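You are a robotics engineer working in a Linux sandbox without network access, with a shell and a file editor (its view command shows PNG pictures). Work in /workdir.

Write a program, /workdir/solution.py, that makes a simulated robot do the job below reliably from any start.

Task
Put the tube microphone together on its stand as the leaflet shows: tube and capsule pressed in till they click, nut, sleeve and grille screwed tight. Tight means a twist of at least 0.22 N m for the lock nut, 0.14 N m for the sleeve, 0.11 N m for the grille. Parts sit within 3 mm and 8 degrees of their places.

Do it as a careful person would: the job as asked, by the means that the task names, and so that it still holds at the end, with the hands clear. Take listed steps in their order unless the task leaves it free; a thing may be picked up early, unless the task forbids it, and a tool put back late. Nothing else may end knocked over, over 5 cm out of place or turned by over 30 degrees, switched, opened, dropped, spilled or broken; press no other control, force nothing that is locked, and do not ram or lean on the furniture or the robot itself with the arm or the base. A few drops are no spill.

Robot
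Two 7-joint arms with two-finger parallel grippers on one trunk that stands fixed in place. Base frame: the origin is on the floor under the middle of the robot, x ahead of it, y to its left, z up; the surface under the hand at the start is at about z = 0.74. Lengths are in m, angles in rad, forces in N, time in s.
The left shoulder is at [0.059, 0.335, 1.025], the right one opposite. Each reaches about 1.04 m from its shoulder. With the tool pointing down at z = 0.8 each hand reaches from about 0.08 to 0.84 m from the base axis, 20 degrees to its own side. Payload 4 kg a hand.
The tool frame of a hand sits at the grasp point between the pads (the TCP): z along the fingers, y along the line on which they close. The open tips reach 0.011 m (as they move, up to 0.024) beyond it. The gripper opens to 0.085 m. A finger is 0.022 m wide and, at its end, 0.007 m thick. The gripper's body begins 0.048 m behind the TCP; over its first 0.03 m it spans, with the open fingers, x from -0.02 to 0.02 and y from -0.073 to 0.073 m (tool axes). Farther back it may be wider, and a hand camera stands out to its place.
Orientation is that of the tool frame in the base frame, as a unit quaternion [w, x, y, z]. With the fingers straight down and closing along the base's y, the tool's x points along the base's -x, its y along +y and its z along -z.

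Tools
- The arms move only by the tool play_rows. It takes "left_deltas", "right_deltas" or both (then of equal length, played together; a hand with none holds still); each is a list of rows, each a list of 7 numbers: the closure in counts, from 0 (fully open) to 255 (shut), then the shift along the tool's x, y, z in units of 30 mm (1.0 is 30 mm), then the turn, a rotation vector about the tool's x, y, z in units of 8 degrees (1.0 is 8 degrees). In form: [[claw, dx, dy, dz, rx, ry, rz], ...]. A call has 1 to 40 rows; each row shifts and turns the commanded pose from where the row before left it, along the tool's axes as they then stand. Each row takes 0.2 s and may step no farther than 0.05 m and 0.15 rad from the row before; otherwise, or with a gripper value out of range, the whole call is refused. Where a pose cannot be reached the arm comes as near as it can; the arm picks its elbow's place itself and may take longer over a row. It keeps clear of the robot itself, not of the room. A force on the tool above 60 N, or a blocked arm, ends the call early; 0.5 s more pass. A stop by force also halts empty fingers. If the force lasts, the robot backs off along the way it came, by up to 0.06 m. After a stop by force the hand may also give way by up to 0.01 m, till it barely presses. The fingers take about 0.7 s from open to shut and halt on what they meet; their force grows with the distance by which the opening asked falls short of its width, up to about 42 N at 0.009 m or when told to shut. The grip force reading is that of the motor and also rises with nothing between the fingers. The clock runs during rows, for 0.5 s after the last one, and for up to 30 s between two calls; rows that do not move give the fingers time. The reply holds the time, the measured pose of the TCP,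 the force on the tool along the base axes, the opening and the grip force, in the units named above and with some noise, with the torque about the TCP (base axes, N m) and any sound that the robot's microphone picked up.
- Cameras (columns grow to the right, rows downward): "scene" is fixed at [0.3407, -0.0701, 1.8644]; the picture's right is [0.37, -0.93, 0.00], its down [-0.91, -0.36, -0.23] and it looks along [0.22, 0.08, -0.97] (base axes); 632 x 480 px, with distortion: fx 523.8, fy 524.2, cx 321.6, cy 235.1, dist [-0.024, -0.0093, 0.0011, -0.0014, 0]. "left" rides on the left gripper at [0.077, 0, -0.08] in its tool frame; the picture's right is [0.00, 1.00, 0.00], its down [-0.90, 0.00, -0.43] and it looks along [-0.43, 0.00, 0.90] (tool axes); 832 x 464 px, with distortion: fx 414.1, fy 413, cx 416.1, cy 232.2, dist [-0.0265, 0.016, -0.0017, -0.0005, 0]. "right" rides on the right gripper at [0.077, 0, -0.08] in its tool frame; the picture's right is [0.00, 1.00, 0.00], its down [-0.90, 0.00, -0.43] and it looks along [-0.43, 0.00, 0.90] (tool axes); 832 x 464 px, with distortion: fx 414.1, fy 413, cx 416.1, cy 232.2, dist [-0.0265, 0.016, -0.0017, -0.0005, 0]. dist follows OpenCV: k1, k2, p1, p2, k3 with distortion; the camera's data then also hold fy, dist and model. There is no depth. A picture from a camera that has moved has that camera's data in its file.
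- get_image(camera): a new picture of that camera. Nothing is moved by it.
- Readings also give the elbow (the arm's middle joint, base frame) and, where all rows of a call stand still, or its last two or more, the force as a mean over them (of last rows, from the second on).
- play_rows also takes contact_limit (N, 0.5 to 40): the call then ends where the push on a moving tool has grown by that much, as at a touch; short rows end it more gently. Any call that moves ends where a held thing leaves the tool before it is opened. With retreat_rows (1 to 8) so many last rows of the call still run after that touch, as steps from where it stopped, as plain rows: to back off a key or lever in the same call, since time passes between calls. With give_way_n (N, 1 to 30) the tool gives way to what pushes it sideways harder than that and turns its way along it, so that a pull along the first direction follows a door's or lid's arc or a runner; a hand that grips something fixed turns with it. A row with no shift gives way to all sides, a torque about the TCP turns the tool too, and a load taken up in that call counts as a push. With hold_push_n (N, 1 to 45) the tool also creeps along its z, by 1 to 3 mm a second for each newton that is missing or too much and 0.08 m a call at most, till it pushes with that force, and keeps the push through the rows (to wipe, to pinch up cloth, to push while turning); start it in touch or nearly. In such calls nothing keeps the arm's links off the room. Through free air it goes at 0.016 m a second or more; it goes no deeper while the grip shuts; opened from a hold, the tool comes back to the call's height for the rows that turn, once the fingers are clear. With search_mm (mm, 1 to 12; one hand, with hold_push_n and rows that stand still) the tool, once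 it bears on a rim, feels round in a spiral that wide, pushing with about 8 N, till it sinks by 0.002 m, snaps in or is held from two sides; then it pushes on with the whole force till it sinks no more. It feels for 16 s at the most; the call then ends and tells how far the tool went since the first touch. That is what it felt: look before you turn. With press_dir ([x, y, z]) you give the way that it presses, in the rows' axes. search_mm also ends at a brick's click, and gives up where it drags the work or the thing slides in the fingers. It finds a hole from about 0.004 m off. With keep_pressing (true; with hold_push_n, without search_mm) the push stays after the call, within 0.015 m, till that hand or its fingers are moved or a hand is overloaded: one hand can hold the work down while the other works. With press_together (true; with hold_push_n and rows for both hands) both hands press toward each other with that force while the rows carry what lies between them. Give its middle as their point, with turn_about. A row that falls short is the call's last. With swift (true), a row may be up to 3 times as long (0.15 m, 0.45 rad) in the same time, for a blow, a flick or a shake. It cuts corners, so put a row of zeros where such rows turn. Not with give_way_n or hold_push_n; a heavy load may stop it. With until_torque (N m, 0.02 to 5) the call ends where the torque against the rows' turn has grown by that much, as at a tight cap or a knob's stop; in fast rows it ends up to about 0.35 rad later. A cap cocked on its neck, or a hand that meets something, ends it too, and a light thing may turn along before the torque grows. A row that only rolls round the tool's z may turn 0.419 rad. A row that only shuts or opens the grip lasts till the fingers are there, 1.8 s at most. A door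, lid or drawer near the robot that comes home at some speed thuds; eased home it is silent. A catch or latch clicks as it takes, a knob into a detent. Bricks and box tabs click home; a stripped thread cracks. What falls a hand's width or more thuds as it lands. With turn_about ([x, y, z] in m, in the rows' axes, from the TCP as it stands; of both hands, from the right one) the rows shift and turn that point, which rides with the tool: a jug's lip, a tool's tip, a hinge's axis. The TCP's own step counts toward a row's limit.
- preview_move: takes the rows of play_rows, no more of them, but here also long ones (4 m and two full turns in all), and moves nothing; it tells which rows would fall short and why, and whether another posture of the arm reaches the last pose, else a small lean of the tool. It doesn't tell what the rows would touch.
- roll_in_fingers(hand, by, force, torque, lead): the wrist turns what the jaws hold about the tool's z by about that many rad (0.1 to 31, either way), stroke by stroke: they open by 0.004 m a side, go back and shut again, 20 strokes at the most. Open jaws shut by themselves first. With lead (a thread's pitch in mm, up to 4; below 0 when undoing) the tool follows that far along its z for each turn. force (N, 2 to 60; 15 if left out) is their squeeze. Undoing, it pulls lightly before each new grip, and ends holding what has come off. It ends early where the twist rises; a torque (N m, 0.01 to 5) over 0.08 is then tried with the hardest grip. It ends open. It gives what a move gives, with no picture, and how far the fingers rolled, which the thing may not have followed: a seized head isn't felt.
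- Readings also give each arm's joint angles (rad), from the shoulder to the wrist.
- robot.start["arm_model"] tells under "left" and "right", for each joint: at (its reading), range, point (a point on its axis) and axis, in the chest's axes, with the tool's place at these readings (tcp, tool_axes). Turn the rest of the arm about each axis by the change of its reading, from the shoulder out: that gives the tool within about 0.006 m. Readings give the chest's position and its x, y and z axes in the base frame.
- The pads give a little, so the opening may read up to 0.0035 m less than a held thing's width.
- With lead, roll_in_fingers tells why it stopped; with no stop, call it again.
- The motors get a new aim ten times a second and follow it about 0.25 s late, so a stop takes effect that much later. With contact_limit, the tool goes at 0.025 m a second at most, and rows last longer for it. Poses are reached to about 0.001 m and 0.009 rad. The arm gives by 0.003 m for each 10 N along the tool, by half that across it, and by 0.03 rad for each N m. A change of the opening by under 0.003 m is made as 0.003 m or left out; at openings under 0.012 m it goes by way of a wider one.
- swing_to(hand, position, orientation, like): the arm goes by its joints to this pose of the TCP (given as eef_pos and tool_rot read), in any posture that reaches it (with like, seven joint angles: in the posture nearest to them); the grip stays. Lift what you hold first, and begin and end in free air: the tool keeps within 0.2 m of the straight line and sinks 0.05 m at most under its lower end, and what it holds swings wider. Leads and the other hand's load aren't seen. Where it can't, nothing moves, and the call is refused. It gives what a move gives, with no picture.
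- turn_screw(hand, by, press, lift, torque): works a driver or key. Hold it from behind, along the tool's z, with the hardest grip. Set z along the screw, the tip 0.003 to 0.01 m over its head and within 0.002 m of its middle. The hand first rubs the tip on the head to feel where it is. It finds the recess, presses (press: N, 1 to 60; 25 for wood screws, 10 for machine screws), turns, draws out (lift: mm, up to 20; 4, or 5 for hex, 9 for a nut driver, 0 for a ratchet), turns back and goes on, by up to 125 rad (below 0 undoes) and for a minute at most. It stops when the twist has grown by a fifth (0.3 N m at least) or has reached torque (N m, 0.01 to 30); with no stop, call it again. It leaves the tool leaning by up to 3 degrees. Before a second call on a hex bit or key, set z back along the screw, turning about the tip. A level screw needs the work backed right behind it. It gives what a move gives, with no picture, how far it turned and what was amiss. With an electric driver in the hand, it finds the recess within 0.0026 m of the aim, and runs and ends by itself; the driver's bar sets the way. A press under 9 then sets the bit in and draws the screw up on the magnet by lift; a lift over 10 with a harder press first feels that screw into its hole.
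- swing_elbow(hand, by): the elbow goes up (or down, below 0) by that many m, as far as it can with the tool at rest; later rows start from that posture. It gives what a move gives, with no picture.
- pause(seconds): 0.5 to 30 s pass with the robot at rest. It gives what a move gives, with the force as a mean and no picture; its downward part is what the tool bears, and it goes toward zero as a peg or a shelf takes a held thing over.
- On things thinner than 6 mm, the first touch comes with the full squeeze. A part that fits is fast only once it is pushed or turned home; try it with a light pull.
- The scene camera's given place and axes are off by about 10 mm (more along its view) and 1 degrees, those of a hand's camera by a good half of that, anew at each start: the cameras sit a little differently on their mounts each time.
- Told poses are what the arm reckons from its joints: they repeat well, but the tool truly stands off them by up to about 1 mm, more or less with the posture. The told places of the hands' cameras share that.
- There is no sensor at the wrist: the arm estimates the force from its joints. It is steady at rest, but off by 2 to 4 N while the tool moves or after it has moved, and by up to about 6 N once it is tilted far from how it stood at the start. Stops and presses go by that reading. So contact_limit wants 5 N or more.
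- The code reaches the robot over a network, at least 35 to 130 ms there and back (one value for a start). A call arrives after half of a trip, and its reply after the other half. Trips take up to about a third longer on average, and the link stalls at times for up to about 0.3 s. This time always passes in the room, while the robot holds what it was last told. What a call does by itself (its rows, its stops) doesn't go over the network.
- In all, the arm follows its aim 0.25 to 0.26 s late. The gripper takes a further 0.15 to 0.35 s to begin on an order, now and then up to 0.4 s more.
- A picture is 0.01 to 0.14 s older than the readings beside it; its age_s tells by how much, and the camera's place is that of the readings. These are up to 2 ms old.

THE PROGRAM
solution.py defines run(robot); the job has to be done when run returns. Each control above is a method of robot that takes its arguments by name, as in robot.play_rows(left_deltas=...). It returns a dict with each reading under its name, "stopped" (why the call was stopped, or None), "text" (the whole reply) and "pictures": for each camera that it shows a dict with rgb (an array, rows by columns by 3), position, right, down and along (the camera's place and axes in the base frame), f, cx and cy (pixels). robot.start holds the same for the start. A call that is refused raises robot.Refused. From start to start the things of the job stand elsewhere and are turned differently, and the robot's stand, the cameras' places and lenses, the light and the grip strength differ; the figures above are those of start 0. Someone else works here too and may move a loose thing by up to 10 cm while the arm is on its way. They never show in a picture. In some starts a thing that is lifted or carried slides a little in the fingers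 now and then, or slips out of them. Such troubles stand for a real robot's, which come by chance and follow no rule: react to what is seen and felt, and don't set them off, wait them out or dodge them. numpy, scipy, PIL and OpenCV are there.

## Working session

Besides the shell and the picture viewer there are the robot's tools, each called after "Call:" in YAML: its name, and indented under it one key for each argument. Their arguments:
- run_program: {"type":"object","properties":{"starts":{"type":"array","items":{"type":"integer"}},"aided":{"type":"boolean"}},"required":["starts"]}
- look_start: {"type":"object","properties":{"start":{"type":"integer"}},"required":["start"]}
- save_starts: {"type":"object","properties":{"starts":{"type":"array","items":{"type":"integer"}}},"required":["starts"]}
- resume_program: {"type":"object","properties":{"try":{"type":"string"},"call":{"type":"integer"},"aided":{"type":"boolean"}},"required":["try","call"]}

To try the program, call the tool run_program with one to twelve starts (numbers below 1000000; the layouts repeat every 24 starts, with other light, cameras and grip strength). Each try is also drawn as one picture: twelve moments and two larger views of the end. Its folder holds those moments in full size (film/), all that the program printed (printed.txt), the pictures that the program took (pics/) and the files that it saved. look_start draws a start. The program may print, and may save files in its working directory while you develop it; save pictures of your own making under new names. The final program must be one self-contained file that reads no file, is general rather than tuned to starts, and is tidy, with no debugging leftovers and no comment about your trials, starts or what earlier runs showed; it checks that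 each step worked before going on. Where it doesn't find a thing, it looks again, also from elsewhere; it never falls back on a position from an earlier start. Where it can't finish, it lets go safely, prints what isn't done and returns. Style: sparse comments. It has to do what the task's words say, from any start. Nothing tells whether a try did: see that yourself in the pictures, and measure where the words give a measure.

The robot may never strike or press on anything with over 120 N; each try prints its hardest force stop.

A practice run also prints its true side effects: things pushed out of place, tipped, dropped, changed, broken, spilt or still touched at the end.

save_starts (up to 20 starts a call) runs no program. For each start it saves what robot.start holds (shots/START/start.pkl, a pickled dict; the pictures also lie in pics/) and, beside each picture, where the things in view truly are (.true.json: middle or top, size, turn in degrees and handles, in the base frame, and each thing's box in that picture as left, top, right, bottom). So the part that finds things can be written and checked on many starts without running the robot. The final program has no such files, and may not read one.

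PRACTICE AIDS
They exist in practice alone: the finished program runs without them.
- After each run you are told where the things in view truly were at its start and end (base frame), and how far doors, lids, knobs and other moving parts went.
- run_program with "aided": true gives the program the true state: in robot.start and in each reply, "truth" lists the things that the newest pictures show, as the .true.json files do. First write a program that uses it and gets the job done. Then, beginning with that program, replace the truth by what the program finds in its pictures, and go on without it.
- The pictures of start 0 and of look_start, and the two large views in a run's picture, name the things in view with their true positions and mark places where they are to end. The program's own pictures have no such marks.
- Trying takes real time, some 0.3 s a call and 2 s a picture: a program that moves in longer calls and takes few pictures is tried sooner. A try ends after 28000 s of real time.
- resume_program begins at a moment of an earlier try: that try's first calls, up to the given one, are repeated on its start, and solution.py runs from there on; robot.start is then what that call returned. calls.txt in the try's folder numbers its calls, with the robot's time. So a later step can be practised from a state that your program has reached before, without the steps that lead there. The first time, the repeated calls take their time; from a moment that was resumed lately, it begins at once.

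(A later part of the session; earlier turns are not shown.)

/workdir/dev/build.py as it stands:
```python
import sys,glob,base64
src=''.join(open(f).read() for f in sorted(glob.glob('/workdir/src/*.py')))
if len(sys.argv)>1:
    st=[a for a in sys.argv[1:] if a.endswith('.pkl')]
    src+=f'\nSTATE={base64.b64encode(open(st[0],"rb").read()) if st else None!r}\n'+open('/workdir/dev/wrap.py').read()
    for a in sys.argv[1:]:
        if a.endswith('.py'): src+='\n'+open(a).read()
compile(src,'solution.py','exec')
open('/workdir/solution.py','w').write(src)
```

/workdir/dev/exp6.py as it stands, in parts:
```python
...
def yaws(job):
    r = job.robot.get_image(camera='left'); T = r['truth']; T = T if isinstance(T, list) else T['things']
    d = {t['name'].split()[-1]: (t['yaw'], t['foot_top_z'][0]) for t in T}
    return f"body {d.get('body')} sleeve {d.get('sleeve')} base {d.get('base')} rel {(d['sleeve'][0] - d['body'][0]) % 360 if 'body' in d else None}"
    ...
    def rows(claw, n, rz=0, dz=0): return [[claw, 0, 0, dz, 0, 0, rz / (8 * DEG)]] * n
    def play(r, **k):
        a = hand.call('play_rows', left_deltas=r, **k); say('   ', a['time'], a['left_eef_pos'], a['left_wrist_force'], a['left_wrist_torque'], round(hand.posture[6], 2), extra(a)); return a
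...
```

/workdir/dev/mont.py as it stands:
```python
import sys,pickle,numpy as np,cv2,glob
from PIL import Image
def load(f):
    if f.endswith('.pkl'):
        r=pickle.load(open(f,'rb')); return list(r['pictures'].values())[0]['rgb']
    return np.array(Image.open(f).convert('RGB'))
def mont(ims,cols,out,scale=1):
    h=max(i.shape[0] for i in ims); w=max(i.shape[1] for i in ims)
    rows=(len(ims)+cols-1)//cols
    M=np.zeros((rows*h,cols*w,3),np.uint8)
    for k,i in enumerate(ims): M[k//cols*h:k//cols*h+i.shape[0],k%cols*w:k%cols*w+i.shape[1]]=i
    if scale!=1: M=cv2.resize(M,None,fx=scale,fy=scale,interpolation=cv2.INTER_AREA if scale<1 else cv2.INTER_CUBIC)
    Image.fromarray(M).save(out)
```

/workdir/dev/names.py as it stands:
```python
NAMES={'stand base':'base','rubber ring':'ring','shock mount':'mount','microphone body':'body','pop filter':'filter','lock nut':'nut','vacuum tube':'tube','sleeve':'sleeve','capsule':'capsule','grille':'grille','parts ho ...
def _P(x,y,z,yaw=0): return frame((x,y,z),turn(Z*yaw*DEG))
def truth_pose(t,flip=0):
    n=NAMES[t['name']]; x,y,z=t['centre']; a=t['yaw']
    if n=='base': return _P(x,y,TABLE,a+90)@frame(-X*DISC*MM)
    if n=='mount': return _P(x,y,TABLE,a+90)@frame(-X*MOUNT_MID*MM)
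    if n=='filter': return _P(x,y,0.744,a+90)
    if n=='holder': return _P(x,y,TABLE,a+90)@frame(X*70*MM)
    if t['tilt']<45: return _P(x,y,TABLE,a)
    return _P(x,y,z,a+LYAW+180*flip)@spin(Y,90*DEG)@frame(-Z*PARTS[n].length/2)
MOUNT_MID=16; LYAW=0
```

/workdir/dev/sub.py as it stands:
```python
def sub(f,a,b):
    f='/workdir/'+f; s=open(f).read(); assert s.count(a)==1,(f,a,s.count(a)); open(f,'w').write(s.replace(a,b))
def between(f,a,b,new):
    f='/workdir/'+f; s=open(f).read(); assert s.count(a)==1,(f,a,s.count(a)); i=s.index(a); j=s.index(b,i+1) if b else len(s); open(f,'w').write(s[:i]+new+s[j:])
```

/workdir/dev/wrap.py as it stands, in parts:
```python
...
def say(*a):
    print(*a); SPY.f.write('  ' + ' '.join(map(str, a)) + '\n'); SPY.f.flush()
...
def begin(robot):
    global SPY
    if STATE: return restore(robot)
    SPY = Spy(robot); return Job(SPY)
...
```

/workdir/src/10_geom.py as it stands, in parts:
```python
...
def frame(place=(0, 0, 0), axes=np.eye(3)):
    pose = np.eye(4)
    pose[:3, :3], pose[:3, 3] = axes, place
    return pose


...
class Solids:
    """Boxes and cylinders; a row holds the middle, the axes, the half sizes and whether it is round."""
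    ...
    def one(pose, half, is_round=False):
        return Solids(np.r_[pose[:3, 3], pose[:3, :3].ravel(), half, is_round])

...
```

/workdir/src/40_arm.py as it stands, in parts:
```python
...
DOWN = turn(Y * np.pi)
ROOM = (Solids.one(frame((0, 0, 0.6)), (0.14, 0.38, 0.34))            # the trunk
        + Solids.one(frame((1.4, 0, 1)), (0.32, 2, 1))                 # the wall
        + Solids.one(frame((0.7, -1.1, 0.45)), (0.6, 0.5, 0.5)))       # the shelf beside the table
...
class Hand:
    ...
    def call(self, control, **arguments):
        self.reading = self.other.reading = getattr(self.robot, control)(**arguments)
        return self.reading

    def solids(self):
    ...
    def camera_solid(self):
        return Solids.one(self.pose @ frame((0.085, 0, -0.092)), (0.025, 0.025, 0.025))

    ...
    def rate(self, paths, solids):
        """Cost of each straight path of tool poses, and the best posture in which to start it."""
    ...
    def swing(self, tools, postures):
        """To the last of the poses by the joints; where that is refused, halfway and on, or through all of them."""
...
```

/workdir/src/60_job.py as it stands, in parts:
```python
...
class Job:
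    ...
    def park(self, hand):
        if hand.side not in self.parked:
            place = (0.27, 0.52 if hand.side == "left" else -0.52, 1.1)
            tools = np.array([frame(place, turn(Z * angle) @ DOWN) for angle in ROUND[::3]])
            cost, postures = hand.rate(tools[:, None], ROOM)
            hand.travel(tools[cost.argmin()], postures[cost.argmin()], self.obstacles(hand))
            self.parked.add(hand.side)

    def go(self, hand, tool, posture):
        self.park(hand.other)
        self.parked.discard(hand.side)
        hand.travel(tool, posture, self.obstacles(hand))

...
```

Call:
resume_program:
  try: "015_start18"
  call: 212
  aided: true

```text
start 18: the program crashed; ended at 543 s after 2 calls; force stops 0; side effects: none; picture: runs/016_start18/film.png
truly, at the start (base frame, m): stand base middle [0.481, 0.147, 0.768], turned 90.0 degrees; rubber ring middle [0.583, 0.336, 0.745], turned -36.0 degrees; shock mount middle [0.707, 0.264, 0.751], turned -177.0 degrees; microphone body middle [0.722, 0.466, 0.763], turned 0.0 degrees; pop filter middle [0.639, -0.171, 0.851], turned -77.0 degrees; lock nut middle [0.492, 0.519, 0.749], turned 47.0 degrees; vacuum tube middle [0.456, -0.269, 0.75], turned -164.0 degrees; sleeve middle [0.632, 0.021, 0.763], turned -127.0 degrees; capsule middle [0.716, 0.095, 0.752], turned 42.0 degrees; grille middle [0.44, -0.028, 0.763], turned 126.0 degrees; parts holder middle [0.571, -0.187, 0.752], turned -77.0 degrees
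truly, at the end (base frame, m): stand base middle [0.482, 0.147, 0.768], turned 90.0 degrees; shock mount middle [0.479, 0.147, 0.787], turned 90.0 degrees; microphone body middle [0.495, 0.148, 0.803], turned -33.0 degrees; pop filter middle [0.639, -0.171, 0.851], turned -77.0 degrees; lock nut middle [0.43, 0.147, 0.797], turned 10.0 degrees; sleeve middle [0.495, 0.148, 0.865], turned 85.0 degrees; capsule middle [0.716, 0.095, 0.752], turned 42.0 degrees; grille middle [0.44, -0.028, 0.763], turned 126.0 degrees; parts holder middle [0.571, -0.187, 0.752], turned -77.0 degrees; microphone leaflet middle [0.884, 0.095, 0.873], turned -90.0 degrees
[ 0.208  0.545 -0.284  1.627  0.175  0.998  2.325] [-3.0543  3.0543] body (-33.0, 0.78) sleeve (85.0, 0.822) base (90.0, 0.74) rel 118.0
Traceback (most recent call last):
  File "solution.py", line 1265, in run
    play(rows(op, 6, (-1.25 - hand.posture[6]) / 6))
    ~~~~^^^^^^^^^^^^^^^^^^^^^^^^^^^^^^^^^^^^^^^^^^^^
  File "solution.py", line 1263, in play
    a = hand.call('play_rows', left_deltas=r, **k); say('   ', a['time'], a['left_eef_pos'], a['left_wrist_force'], a['left_wrist_torque'], round(hand.posture[6], 2), extra(a)); return a
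  File "solution.py", line 652, in call
    self.reading = self.other.reading = getattr(self.robot, control)(**arguments)
                                        ~~~~~~~~~~~~~~~~~~~~~~~~~~~~^^^^^^^^^^^^^
  File "solution.py", line 1178, in call
    try: r = getattr(self._r, name)(**k)
             ~~~~~~~~~~~~~~~~~~~~~~^^^^^
Refused: row 1 steps farther than a row can; nothing moved
```

```bash
cd /workdir && sed -i 's|play(rows(op, 6, (-1.25 - hand.posture\[6\]) / 6))|play(rows(op, 10, (-0.2 - hand.posture[6]) / 10))|' dev/exp6.py && python3 dev/build.py runs/015_start18/state_212_screw_sleeve.pkl dev/names.py dev/exp6.py && echo built
```

```text
built
```

Call:
resume_program:
  try: "015_start18"
  call: 212
  aided: true

```text
start 18: the program ran to its end; ended at 708 s after 54 calls; force stops 0; side effects: none; picture: runs/017_start18/film.png
truly, at the start (base frame, m): stand base middle [0.481, 0.147, 0.768], turned 90.0 degrees; rubber ring middle [0.583, 0.336, 0.745], turned -36.0 degrees; shock mount middle [0.707, 0.264, 0.751], turned -177.0 degrees; microphone body middle [0.722, 0.466, 0.763], turned 0.0 degrees; pop filter middle [0.639, -0.171, 0.851], turned -77.0 degrees; lock nut middle [0.492, 0.519, 0.749], turned 47.0 degrees; vacuum tube middle [0.456, -0.269, 0.75], turned -164.0 degrees; sleeve middle [0.632, 0.021, 0.763], turned -127.0 degrees; capsule middle [0.716, 0.095, 0.752], turned 42.0 degrees; grille middle [0.44, -0.028, 0.763], turned 126.0 degrees; parts holder middle [0.571, -0.187, 0.752], turned -77.0 degrees
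truly, at the end (base frame, m): stand base middle [0.482, 0.147, 0.768], turned 90.0 degrees; shock mount middle [0.479, 0.147, 0.787], turned 90.0 degrees; microphone body middle [0.496, 0.147, 0.803], turned -36.0 degrees; pop filter middle [0.639, -0.171, 0.851], turned -77.0 degrees; lock nut middle [0.43, 0.146, 0.797], turned 10.0 degrees; sleeve middle [0.496, 0.147, 0.861], turned 81.0 degrees; capsule middle [0.716, 0.095, 0.752], turned 42.0 degrees; grille middle [0.44, -0.028, 0.763], turned 126.0 degrees; parts holder middle [0.571, -0.187, 0.752], turned -77.0 degrees; microphone leaflet middle [0.884, 0.095, 0.873], turned -90.0 degrees
0.78) sleeve (180.0, 0.818) base (90.0, 0.74) rel 220.0
    624.2 [0.4948, 0.1474, 0.9065] [0.2, 0.0, -1.4] [0.01, 0.06, 0.11] -0.05 []
7 body (-95.0, 0.78) sleeve (38.0, 0.818) base (90.0, 0.74) rel 133.0
    633.8 [0.4949, 0.1477, 0.9065] [1.0, -0.5, -1.2] [0.03, 0.21, 0.01] -0.07 []
8 body (126.0, 0.78) sleeve (-102.0, 0.818) base (90.0, 0.74) rel 132.0
    643.2 [0.4947, 0.1479, 0.9063] [-0.4, -0.5, -0.4] [0.09, -0.05, -0.03] -0.08 []
9 body (-10.0, 0.78) sleeve (122.0, 0.818) base (90.0, 0.74) rel 132.0
    652.9 [0.4953, 0.1478, 0.9062] [0.1, 0.1, -1.7] [0.05, 0.1, 0.04] -0.08 []
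10 body (-150.0, 0.78) sleeve (-19.0, 0.818) base (90.0, 0.74) rel 131.0
    662.7 [0.4954, 0.1485, 0.906] [-0.6, -0.7, -1.0] [0.02, -0.04, 0.06] -0.09 []
11 body (70.0, 0.78) sleeve (-160.0, 0.818) base (90.0, 0.74) rel 130.0
    666.1 [0.4953, 0.1476, 0.9059] [-2.1, -0.5, 4.8] [0.18, -0.02, 0.05] -0.1 []
    669.3 [0.4954, 0.1478, 0.9059] [-1.2, 0.2, 4.4] [0.09, 0.02, 0.1] 0.42 []
F 5 body (35.0, 0.78) sleeve (166.0, 0.818) base (90.0, 0.74) rel 131.0
    671.0 [0.4953, 0.1478, 0.906] [-0.5, -0.5, -1.3] [0.08, 0.01, 0.1] 0.42 []
    672.9 [0.4957, 0.148, 0.9061] [-0.1, -0.1, -0.7] [0.02, -0.04, 0.16] -0.1 []
checkpoint F5 at call 245
    677.3 [0.4958, 0.1475, 0.9059] [-2.5, 0.1, 10.2] [0.12, 0.08, 0.15] -0.1 []
    680.5 [0.4957, 0.1473, 0.9057] [-2.5, 0.4, 11.3] [0.12, 0.06, 0.17] 0.42 []
F 10 body (4.0, 0.78) sleeve (132.0, 0.818) base (90.0, 0.74) rel 128.0
    682.1 [0.4956, 0.1473, 0.9058] [-0.6, -0.9, -1.3] [0.2, -0.07, 0.11] 0.42 []
    684.1 [0.4954, 0.1475, 0.9059] [-0.4, -1.0, -1.2] [0.21, -0.02, 0.01] -0.1 []
checkpoint F10 at call 252
    688.5 [0.496, 0.1469, 0.9054] [-5.1, 2.2, 20.2] [0.17, 0.02, 0.05] -0.1 []
    691.7 [0.4967, 0.146, 0.9005] [-2.0, 0.1, 18.9] [0.15, 0.36, -0.07] 0.42 []
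F 20 body (-9.0, 0.78) sleeve (109.0, 0.818) base (90.0, 0.74) rel 118.0
    693.4 [0.4974, 0.1462, 0.9006] [0.8, -1.0, -0.9] [0.14, 0.23, -0.08] 0.42 []
    695.3 [0.4977, 0.1462, 0.9006] [-1.1, -0.3, -1.3] [0.03, -0.12, 0.01] -0.09 []
checkpoint F20 at call 259
    699.9 [0.4994, 0.145, 0.8954] [-4.9, 1.9, 29.3] [0.31, 0.15, -0.01] -0.09 []
    703.1 [0.4988, 0.144, 0.8924] [-6.3, 2.3, 30.2] [-0.21, 0.38, 0.27] 0.41 []
F 30 body (-36.0, 0.78) sleeve (81.0, 0.818) base (90.0, 0.74) rel 117.0
    705.2 [0.4987, 0.1441, 0.8928] [0.4, 0.1, 0.4] [-0.01, 0.1, 0.14] 0.41 []
    707.1 [0.499, 0.1438, 0.8929] [0.5, -1.4, -1.0] [0.23, 0.18, 0.09] -0.1 []
checkpoint F30 at call 266
```

```bash
cd /workdir && grep -E '^[0-9]+ body|^\[' runs/017_start18/printed.txt | head -9
```

```text
[ 0.208  0.545 -0.284  1.627  0.175  0.998  2.325] [-3.0543  3.0543] body (-33.0, 0.78) sleeve (85.0, 0.822) base (90.0, 0.74) rel 118.0
0 body (-34.0, 0.78) sleeve (-56.0, 0.821) base (90.0, 0.74) rel 338.0
1 body (-35.0, 0.78) sleeve (163.0, 0.821) base (90.0, 0.74) rel 198.0
2 body (-36.0, 0.78) sleeve (22.0, 0.82) base (90.0, 0.74) rel 58.0
3 body (-37.0, 0.78) sleeve (-118.0, 0.82) base (90.0, 0.74) rel 279.0
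4 body (-38.0, 0.78) sleeve (101.0, 0.819) base (90.0, 0.74) rel 139.0
5 body (-39.0, 0.78) sleeve (-40.0, 0.819) base (90.0, 0.74) rel 359.0
6 body (-40.0, 0.78) sleeve (180.0, 0.818) base (90.0, 0.74) rel 220.0
7 body (-95.0, 0.78) sleeve (38.0, 0.818) base (90.0, 0.74) rel 133.0
```

```bash
cd /workdir && python3 - <<'E'
import sys; sys.path.insert(0,'dev')
from sub import *
between('dev/exp6.py','    op = 90',None,'''    op = 90; home = hand.pose; q = hand.posture
    for t in (0.02, 0.04, 0.07, 0.1, 0.14):
        for sg in (1, -1): say('air', t); play(rows(op, 12, sg * 0.05), until_torque=t)
    for F, t in ((10, .08), (10, .12), (10, .16), (15, .12), (15, .16), (15, .2), (20, .16), (20, .2), (20, .25), (25, .2), (25, .25), (25, .3), (30, .3), (30, .4)):
        hand.swing([home], [q]); hand.call('play_rows', left_deltas=rows(255, 1))
        play(rows(255, 8) + rows(255, 12, 0.05), hold_push_n=F, until_torque=t)
        say('F', F, t, yaws(job))
        hand.call('play_rows', left_deltas=rows(op, 1))
''')
E
python3 dev/build.py runs/017_start18/state_245_F5.pkl dev/names.py dev/exp6.py && echo built
```

```text
built
```

Call:
resume_program:
  try: "017_start18"
  call: 245
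  aided: true

```text
start 18: the program ran to its end; ended at 799 s after 81 calls; force stops 0; side effects: none; picture: runs/018_start18/film.png
truly, at the start (base frame, m): stand base middle [0.481, 0.147, 0.768], turned 90.0 degrees; rubber ring middle [0.583, 0.336, 0.745], turned -36.0 degrees; shock mount middle [0.707, 0.264, 0.751], turned -177.0 degrees; microphone body middle [0.722, 0.466, 0.763], turned 0.0 degrees; pop filter middle [0.639, -0.171, 0.851], turned -77.0 degrees; lock nut middle [0.492, 0.519, 0.749], turned 47.0 degrees; vacuum tube middle [0.456, -0.269, 0.75], turned -164.0 degrees; sleeve middle [0.632, 0.021, 0.763], turned -127.0 degrees; capsule middle [0.716, 0.095, 0.752], turned 42.0 degrees; grille middle [0.44, -0.028, 0.763], turned 126.0 degrees; parts holder middle [0.571, -0.187, 0.752], turned -77.0 degrees
truly, at the end (base frame, m): stand base middle [0.482, 0.147, 0.768], turned 90.0 degrees; shock mount middle [0.479, 0.147, 0.787], turned 90.0 degrees; microphone body middle [0.496, 0.147, 0.803], turned -24.0 degrees; pop filter middle [0.639, -0.171, 0.851], turned -77.0 degrees; lock nut middle [0.43, 0.146, 0.797], turned 10.0 degrees; sleeve middle [0.496, 0.147, 0.861], turned 94.0 degrees; capsule middle [0.716, 0.095, 0.752], turned 42.0 degrees; grille middle [0.44, -0.028, 0.763], turned 126.0 degrees; parts holder middle [0.571, -0.187, 0.752], turned -77.0 degrees; microphone leaflet middle [0.884, 0.095, 0.873], turned -90.0 degrees
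ve (130.0, 0.818) base (90.0, 0.74) rel 129.0
    727.7 [0.4957, 0.1473, 0.9063] [-1.3, -1.0, -1.0] [0.09, 0.01, -0.14] -0.09 ['stopped in row 10 (left hand): the torque grew by the amount asked; th']
F 15 0.12 body (0.0, 0.78) sleeve (129.0, 0.818) base (90.0, 0.74) rel 129.0
    733.8 [0.4958, 0.1475, 0.9063] [-0.2, -0.5, -0.5] [0.0, 0.11, -0.1] -0.08 ['stopped in row 10 (left hand): the torque grew by the amount asked; th']
F 15 0.16 body (1.0, 0.78) sleeve (128.0, 0.818) base (90.0, 0.74) rel 127.0
    740.2 [0.4956, 0.1469, 0.9065] [0.1, -2.2, 0.4] [0.19, 0.15, 0.05] -0.09 ['stopped in row 10 (left hand): the torque grew by the amount asked; th']
F 15 0.2 body (1.0, 0.78) sleeve (127.0, 0.818) base (90.0, 0.74) rel 126.0
    746.6 [0.4958, 0.1467, 0.9053] [-0.4, 0.1, -0.4] [-0.06, 0.1, -0.08] -0.07 ['stopped in row 11 (left hand): the torque grew by the amount asked; th']
F 20 0.16 body (2.0, 0.78) sleeve (125.0, 0.818) base (90.0, 0.74) rel 123.0
    753.1 [0.4959, 0.1469, 0.906] [-0.5, -1.0, -0.1] [0.09, 0.12, 0.02] -0.08 ['stopped in row 11 (left hand): the torque grew by the amount asked; th']
F 20 0.2 body (2.0, 0.78) sleeve (123.0, 0.818) base (90.0, 0.74) rel 121.0
    759.7 [0.4957, 0.147, 0.9059] [-0.8, -0.6, -1.7] [0.05, 0.11, -0.03] -0.05 ['stopped in row 11 (left hand): the torque grew by the amount asked; th']
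F 20 0.25 body (2.0, 0.78) sleeve (120.0, 0.818) base (90.0, 0.74) rel 118.0
    766.6 [0.497, 0.1469, 0.9001] [-1.5, 0.0, -1.2] [-0.03, -0.01, 0.07] -0.09 ['stopped in row 10 (left hand): the torque grew by the amount asked; th']
F 25 0.2 body (1.0, 0.78) sleeve (119.0, 0.818) base (90.0, 0.74) rel 118.0
    774.0 [0.4968, 0.1469, 0.9001] [-0.9, -1.0, 1.8] [0.24, 0.05, 0.07] -0.1 ['stopped in row 10 (left hand): the torque grew by the amount asked; th']
F 25 0.25 body (1.0, 0.78) sleeve (118.0, 0.818) base (90.0, 0.74) rel 117.0
    780.7 [0.4969, 0.1466, 0.9011] [-0.9, 0.2, -0.5] [0.07, 0.08, 0.06] -0.08 ['stopped in row 10 (left hand): the torque grew by the amount asked; th']
F 25 0.3 body (-1.0, 0.78) sleeve (117.0, 0.818) base (90.0, 0.74) rel 118.0
    787.3 [0.4973, 0.1463, 0.9011] [-0.9, -0.8, -0.7] [0.09, 0.2, 0.07] -0.07 ['stopped in row 11 (left hand): the torque grew by the amount asked; th']
F 30 0.3 body (-1.0, 0.78) sleeve (117.0, 0.818) base (90.0, 0.74) rel 118.0
    797.6 [0.4977, 0.1448, 0.88] [-2.1, -1.3, 24.5] [-0.03, 0.4, 0.1] 0.4 []
F 30 0.4 body (-24.0, 0.78) sleeve (94.0, 0.818) base (90.0, 0.74) rel 118.0
```

```bash
cd /workdir && cut -c1-190 runs/018_start18/printed.txt | sed 's/, 0.78)//; s/, 0.818) base (90.0, 0.74)//' | paste - - | cut -c1-260
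```

```text
[ 0.333  0.525 -0.091  1.634  0.058  0.983 -0.093] [-3.0543  3.0543] body (35.0 sleeve (166.0 rel 131.0	air 0.02
    677.0 [0.4952, 0.1482, 0.9061] [1.1, -0.4, -2.1] [0.04, 0.06, 0.12] 0.42 []	air 0.02
    677.9 [0.4952, 0.1476, 0.9059] [-0.4, 0.0, -0.2] [-0.01, -0.09, 0.03] 0.41 ['stopped in row 2 (left hand): the torque grew by the amount asked; the']	air 0.04
    678.9 [0.495, 0.1476, 0.9059] [-0.2, -0.9, -1.7] [0.14, -0.03, 0.01] 0.44 ['stopped in row 3 (left hand): the torque grew by the amount asked; the']	air 0.04
    681.9 [0.4954, 0.1472, 0.9065] [0.8, -1.3, -0.1] [0.17, 0.15, -0.02] -0.08 []	air 0.07
    683.2 [0.4955, 0.1489, 0.906] [-0.1, -0.5, -0.4] [-0.01, 0.03, 0.08] 0.03 ['stopped in row 4 (left hand): the torque grew by the amount asked; the']	air 0.07
    686.0 [0.4953, 0.1486, 0.9065] [1.1, -1.7, -1.3] [0.23, 0.19, -0.04] -0.24 ['stopped in row 8 (left hand): the torque grew by the amount asked; the']	air 0.1
    689.9 [0.4954, 0.1487, 0.9064] [-0.6, -0.7, -1.3] [0.11, 0.0, 0.05] 0.24 ['stopped in row 12 (left hand): the torque grew by the amount asked; th']	air 0.1
    691.2 [0.4954, 0.1486, 0.9067] [0.8, -0.9, -0.6] [0.12, 0.2, -0.04] 0.12 ['stopped in row 4 (left hand): the torque grew by the amount asked; the']	air 0.14
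    694.6 [0.4954, 0.1484, 0.9059] [1.5, -1.4, -1.2] [0.15, 0.15, -0.06] 0.64 []	air 0.14
    697.6 [0.4954, 0.1484, 0.9063] [0.3, -0.7, -0.5] [0.03, 0.07, 0.12] 0.12 []	    703.1 [0.4962, 0.1479, 0.9063] [0.5, -1.2, -0.1] [0.11, 0.16, 0.01] -0.08 ['stopped in row 10 (left hand): the torque grew by the amount asked; th']
F 10 0.08 body (34.0 sleeve (165.0 rel 131.0	    709.4 [0.4961, 0.1474, 0.906] [-0.3, -0.5, -1.6] [-0.02, -0.04, 0.0] -0.08 ['stopped in row 10 (left hand): the torque grew by the amount asked; th']
F 10 0.12 body (33.0 sleeve (164.0 rel 131.0	    719.6 [0.4957, 0.1473, 0.9063] [-2.5, -1.6, 11.7] [0.12, 0.36, 0.16] 0.42 []
F 10 0.16 body (1.0 sleeve (130.0 rel 129.0	    727.7 [0.4957, 0.1473, 0.9063] [-1.3, -1.0, -1.0] [0.09, 0.01, -0.14] -0.09 ['stopped in row 10 (left hand): the torque grew by the amount asked; th']
F 15 0.12 body (0.0 sleeve (129.0 rel 129.0	    733.8 [0.4958, 0.1475, 0.9063] [-0.2, -0.5, -0.5] [0.0, 0.11, -0.1] -0.08 ['stopped in row 10 (left hand): the torque grew by the amount asked; th']
F 15 0.16 body (1.0 sleeve (128.0 rel 127.0	    740.2 [0.4956, 0.1469, 0.9065] [0.1, -2.2, 0.4] [0.19, 0.15, 0.05] -0.09 ['stopped in row 10 (left hand): the torque grew by the amount asked; th']
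F 15 0.2 body (1.0 sleeve (127.0 rel 126.0	    746.6 [0.4958, 0.1467, 0.9053] [-0.4, 0.1, -0.4] [-0.06, 0.1, -0.08] -0.07 ['stopped in row 11 (left hand): the torque grew by the amount asked; th']
F 20 0.16 body (2.0 sleeve (125.0 rel 123.0	    753.1 [0.4959, 0.1469, 0.906] [-0.5, -1.0, -0.1] [0.09, 0.12, 0.02] -0.08 ['stopped in row 11 (left hand): the torque grew by the amount asked; th']
F 20 0.2 body (2.0 sleeve (123.0 rel 121.0	    759.7 [0.4957, 0.147, 0.9059] [-0.8, -0.6, -1.7] [0.05, 0.11, -0.03] -0.05 ['stopped in row 11 (left hand): the torque grew by the amount asked; th']
F 20 0.25 body (2.0 sleeve (120.0 rel 118.0	    766.6 [0.497, 0.1469, 0.9001] [-1.5, 0.0, -1.2] [-0.03, -0.01, 0.07] -0.09 ['stopped in row 10 (left hand): the torque grew by the amount asked; th']
F 25 0.2 body (1.0 sleeve (119.0 rel 118.0	    774.0 [0.4968, 0.1469, 0.9001] [-0.9, -1.0, 1.8] [0.24, 0.05, 0.07] -0.1 ['stopped in row 10 (left hand): the torque grew by the amount asked; th']
F 25 0.25 body (1.0 sleeve (118.0 rel 117.0	    780.7 [0.4969, 0.1466, 0.9011] [-0.9, 0.2, -0.5] [0.07, 0.08, 0.06] -0.08 ['stopped in row 10 (left hand): the torque grew by the amount asked; th']
F 25 0.3 body (-1.0 sleeve (117.0 rel 118.0	    787.3 [0.4973, 0.1463, 0.9011] [-0.9, -0.8, -0.7] [0.09, 0.2, 0.07] -0.07 ['stopped in row 11 (left hand): the torque grew by the amount asked; th']
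F 30 0.3 body (-1.0 sleeve (117.0 rel 118.0	    797.6 [0.4977, 0.1448, 0.88] [-2.1, -1.3, 24.5] [-0.03, 0.4, 0.1] 0.4 []
F 30 0.4 body (-24.0 sleeve (94.0 rel 118.0	
```

```bash
cd /workdir && cat > dev/exp7.py <<'E'
STATIONS = {"left": [(0.42, 0.42), (0.64, 0.42), (0.62, 0.14)], "right": [(0.40, 0.08), (0.42, -0.22), (0.64, -0.2)]}
def run(robot):
    job = begin(robot); B = job.bench; out = []; T = {}
    slab = Solids.one(frame((0.7, 0.1, 0.85)), (0.4, 0.7, 0.11))
    job.obstacles = lambda hand: slab + ROOM + hand.other.solids() + hand.other.camera_solid()
    def snap(cam, blockers):
        r = job.robot.get_image(camera=cam); p = dict(r['pictures'][cam]); p['rgb'] = cv2.imencode('.png', p['rgb'])[1]
        t = r['truth']; T.update({x['name']: x for x in (t if isinstance(t, list) else t['things'])})
        out.append((cam, p, blockers.rows))
    for hand in job.hands:
        for x, y in STATIONS[hand.side]:
            tool = frame((x, y, 1.04), DOWN); c, q = hand.rate(tool[None, None], ROOM)
            job.go(hand, tool, q[0]); snap(hand.side, hand.solids() + hand.other.solids() + hand.other.camera_solid())
    job.park(job.hands[1]); snap('scene', job.hands[0].solids() + job.hands[1].solids())
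    pickle.dump((out, T), open('survey.pkl', 'wb'))
E
python3 dev/build.py dev/names.py dev/exp7.py && echo built; df -h /workdir | tail -1
```

```text
built
/dev/vda        252G  1.8G   80G   3% /
```

```bash
cd /workdir && ls && ls dev src && wc -l src/*.py dev/exp7.py dev/wrap.py dev/common.py && cat dev/exp7.py && cat dev/wrap.py
```

```text
dev
pics
runs
shots
solution.py
src
start0
tab.py
dev:
ba0.py
ba1.py
base0.py
build.py
common.py
dims.py
exp1.py
exp2.py
exp3.py
exp4.py
exp5.py
exp6.py
exp7.py
fitdims.py
kin0.py
mont.py
names.py
ov.py
prof.py
rect.py
seeds.py
sub.py
t_cal.py
t_ik.py
t_truth.py
truth.py
wrap.py

src:
10_geom.py
20_shapes.py
30_vision.py
40_arm.py
50_plan.py
60_job.py
  128 src/10_geom.py
  161 src/20_shapes.py
  194 src/30_vision.py
  351 src/40_arm.py
  194 src/50_plan.py
  137 src/60_job.py
   15 dev/exp7.py
   72 dev/wrap.py
   37 dev/common.py
 1289 total
STATIONS = {"left": [(0.42, 0.42), (0.64, 0.42), (0.62, 0.14)], "right": [(0.40, 0.08), (0.42, -0.22), (0.64, -0.2)]}
def run(robot):
    job = begin(robot); B = job.bench; out = []; T = {}
    slab = Solids.one(frame((0.7, 0.1, 0.85)), (0.4, 0.7, 0.11))
    job.obstacles = lambda hand: slab + ROOM + hand.other.solids() + hand.other.camera_solid()
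    def snap(cam, blockers):
        r = job.robot.get_image(camera=cam); p = dict(r['pictures'][cam]); p['rgb'] = cv2.imencode('.png', p['rgb'])[1]
        t = r['truth']; T.update({x['name']: x for x in (t if isinstance(t, list) else t['things'])})
        out.append((cam, p, blockers.rows))
    for hand in job.hands:
        for x, y in STATIONS[hand.side]:
            tool = frame((x, y, 1.04), DOWN); c, q = hand.rate(tool[None, None], ROOM)
            job.go(hand, tool, q[0]); snap(hand.side, hand.solids() + hand.other.solids() + hand.other.camera_solid())
    job.park(job.hands[1]); snap('scene', job.hands[0].solids() + job.hands[1].solids())
    pickle.dump((out, T), open('survey.pkl', 'wb'))

# ================= dev harness
import pickle, base64, time as _time, os
np.set_printoptions(suppress=True, linewidth=200, precision=4)
class Spy:
    def __init__(self, robot, n=0):
        self._r = robot; self.start = robot.start; self.Refused = robot.Refused; self.n = n; self.f = open('log.txt', 'w'); self.loud = False
    def __getattr__(self, name):
        def call(**k):
            short = {a: (f'{len(b)} rows claw {b[-1][0]:.0f} sum {np.sum(b,0)[1:].round(2)}' if a.endswith('deltas') else np.round(b, 3).tolist() if isinstance(b, list) else b) for a, b in k.items() if a != 'like'}
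            try: r = getattr(self._r, name)(**k)
            except self.Refused as e:
                self.f.write(f'REFUSED {name} {short} {e}\n'); self.f.flush(); raise
            self.n += 1
            h = k.get('hand') or ('left' if 'left_deltas' in k else 'right' if 'right_deltas' in k else None)
            line = f'#{self.n} {name} ' + ' '.join(f'{b}' if a.endswith('deltas') or a in ('hand', 'camera') else f'{a}={b}' for a, b in short.items() if name != 'swing_to' or a == 'hand')
            if 'time' in r: line += f' t={r["time"]}'
            if h: line += f' pos={r[h+"_eef_pos"]} F={r[h+"_wrist_force"]} T={r[h+"_wrist_torque"]} w={r[h+"_gripper_width"]} g={r[h+"_gripper_force"]}'
            extra = [l for l in r['text'].split('\n') if l and not l.startswith(('left_', 'right_', 'time:', 'chest')) and 'joints allow' not in l] if name != 'get_image' else []
            other = {a: b for a, b in r.items() if not a.startswith(('left_', 'right_', 'chest')) and a not in ('time', 'text', 'pictures', 'taken', 'truth', 'stopped') and 'joints allow' not in a and b}
            line += f' | {extra} {list(other)}' if extra or other else ''
            self.f.write(line + '\n'); self.f.flush()
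            if self.loud: print(line)
            return r
        return call
def say(*a):
    print(*a); SPY.f.write('  ' + ' '.join(map(str, a)) + '\n'); SPY.f.flush()
def show(p): return f'{(p[:3,3]/MM).round(1)} z={p[:3,2].round(3)} hx={heading(p[:3,0])/DEG:.1f}'
def overlay(tag, views, items, others=Solids(), size=480):
    ims = []
    for v in views:
        im = (255*(np.clip(v.rgb, 0, 255)/255.)**0.6).astype(np.uint8)
        U = [v.outline(s, p, others)[1] for s, p in items]; allu = np.vstack(U)
        if len(allu) == 0: allu = np.array([[0, 0], v.size])
        c = (allu.min(0)+allu.max(0))/2; r = (allu.max(0)-allu.min(0)).max()/2*1.1+12; zoom = size/2/r; o = c-r
        im = cv2.warpAffine(im, np.array([[zoom, 0, -o[0]*zoom], [0, zoom, -o[1]*zoom]]), (size, size), flags=cv2.INTER_CUBIC)
        for u in U:
            for a in u: cv2.circle(im, tuple(int(t) for t in np.round((a-o)*zoom*16)), 10, (0, 255, 0), -1, cv2.LINE_AA, 4)
        cv2.putText(im, f'{SPY.n} {tag}', (4, 16), 0, 0.55, (255, 255, 0), 1, cv2.LINE_AA)
        ims.append(im)
    overlay.k += 1
    cv2.imwrite(f'ov_{SPY.n:03d}_{overlay.k:03d}_{tag}.jpg', ims[-1][..., ::-1])
overlay.k = 0
_fit = Job.fit
def fit(self, name, pose, views, *a, **k):
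    new, sup = _fit(self, name, pose, views, *a, **k)
    SPY.f.write(f'  fit {name} {show(new)} moved {((new[:3,3]-pose[:3,3])/MM).round(2)} {apart(new,pose)[1]/DEG:.1f} sup {sup:.2f}\n')
    overlay(name, views[-1:], [(self.bench.shape(name), new)], self.bench.screens(name))
    return new, sup
Job.fit = fit
def checkpoint(job, tag, **more):
    job.hands[0].call('pause', seconds=0.5)
    keep = lambda d: {k: v for k, v in d.items() if k not in ('robot', 'other', 'reading', 'hands', 'bench', 'chain')}
    pickle.dump(dict(job=keep(vars(job)), bench=vars(job.bench), hands=[keep(vars(h)) for h in job.hands], chains=[vars(h.chain) for h in job.hands], n=SPY.n, more=more), open(f'state_{SPY.n:03d}_{tag}.pkl', 'wb'))
    say(f'checkpoint {tag} at call {SPY.n}')
def restore(robot):
    global SPY
    s = pickle.loads(base64.b64decode(STATE)); SPY = Spy(robot, s['n'])
    job = Job.__new__(Job); vars(job).update(s['job']); job.robot = SPY; job.bench = Bench(); vars(job.bench).update(s['bench']); job.hands = []
    for d, c in zip(s['hands'], s['chains']):
        h = Hand.__new__(Hand); vars(h).update(d); h.robot = SPY; h.reading = robot.start; 'aim' in d or h.lose_aim(); h.chain = Chain.__new__(Chain); vars(h.chain).update(c); job.hands.append(h)
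    job.hands[0].other, job.hands[1].other = job.hands[::-1]
    job.more = s['more']
    return job
def begin(robot):
    global SPY
    if STATE: return restore(robot)
    SPY = Spy(robot); return Job(SPY)
def truth(job, *names, cam='scene'):
    r = job.robot.get_image(camera=cam)
    say('TRUTH', *[f"{t['name']} {t['centre']} yaw {t['yaw']} tilt {t['tilt']} ft {t.get('foot_top_z')};" for t in (r.get('truth') or {} if isinstance(r.get('truth'), list) else (r.get('truth') or {}).get('things', [])) if any(n in t['name'] for n in names)])
def inbase(job, hand): return show(inv(job.bench.poses['base']) @ hand.pose @ hand.held)
```

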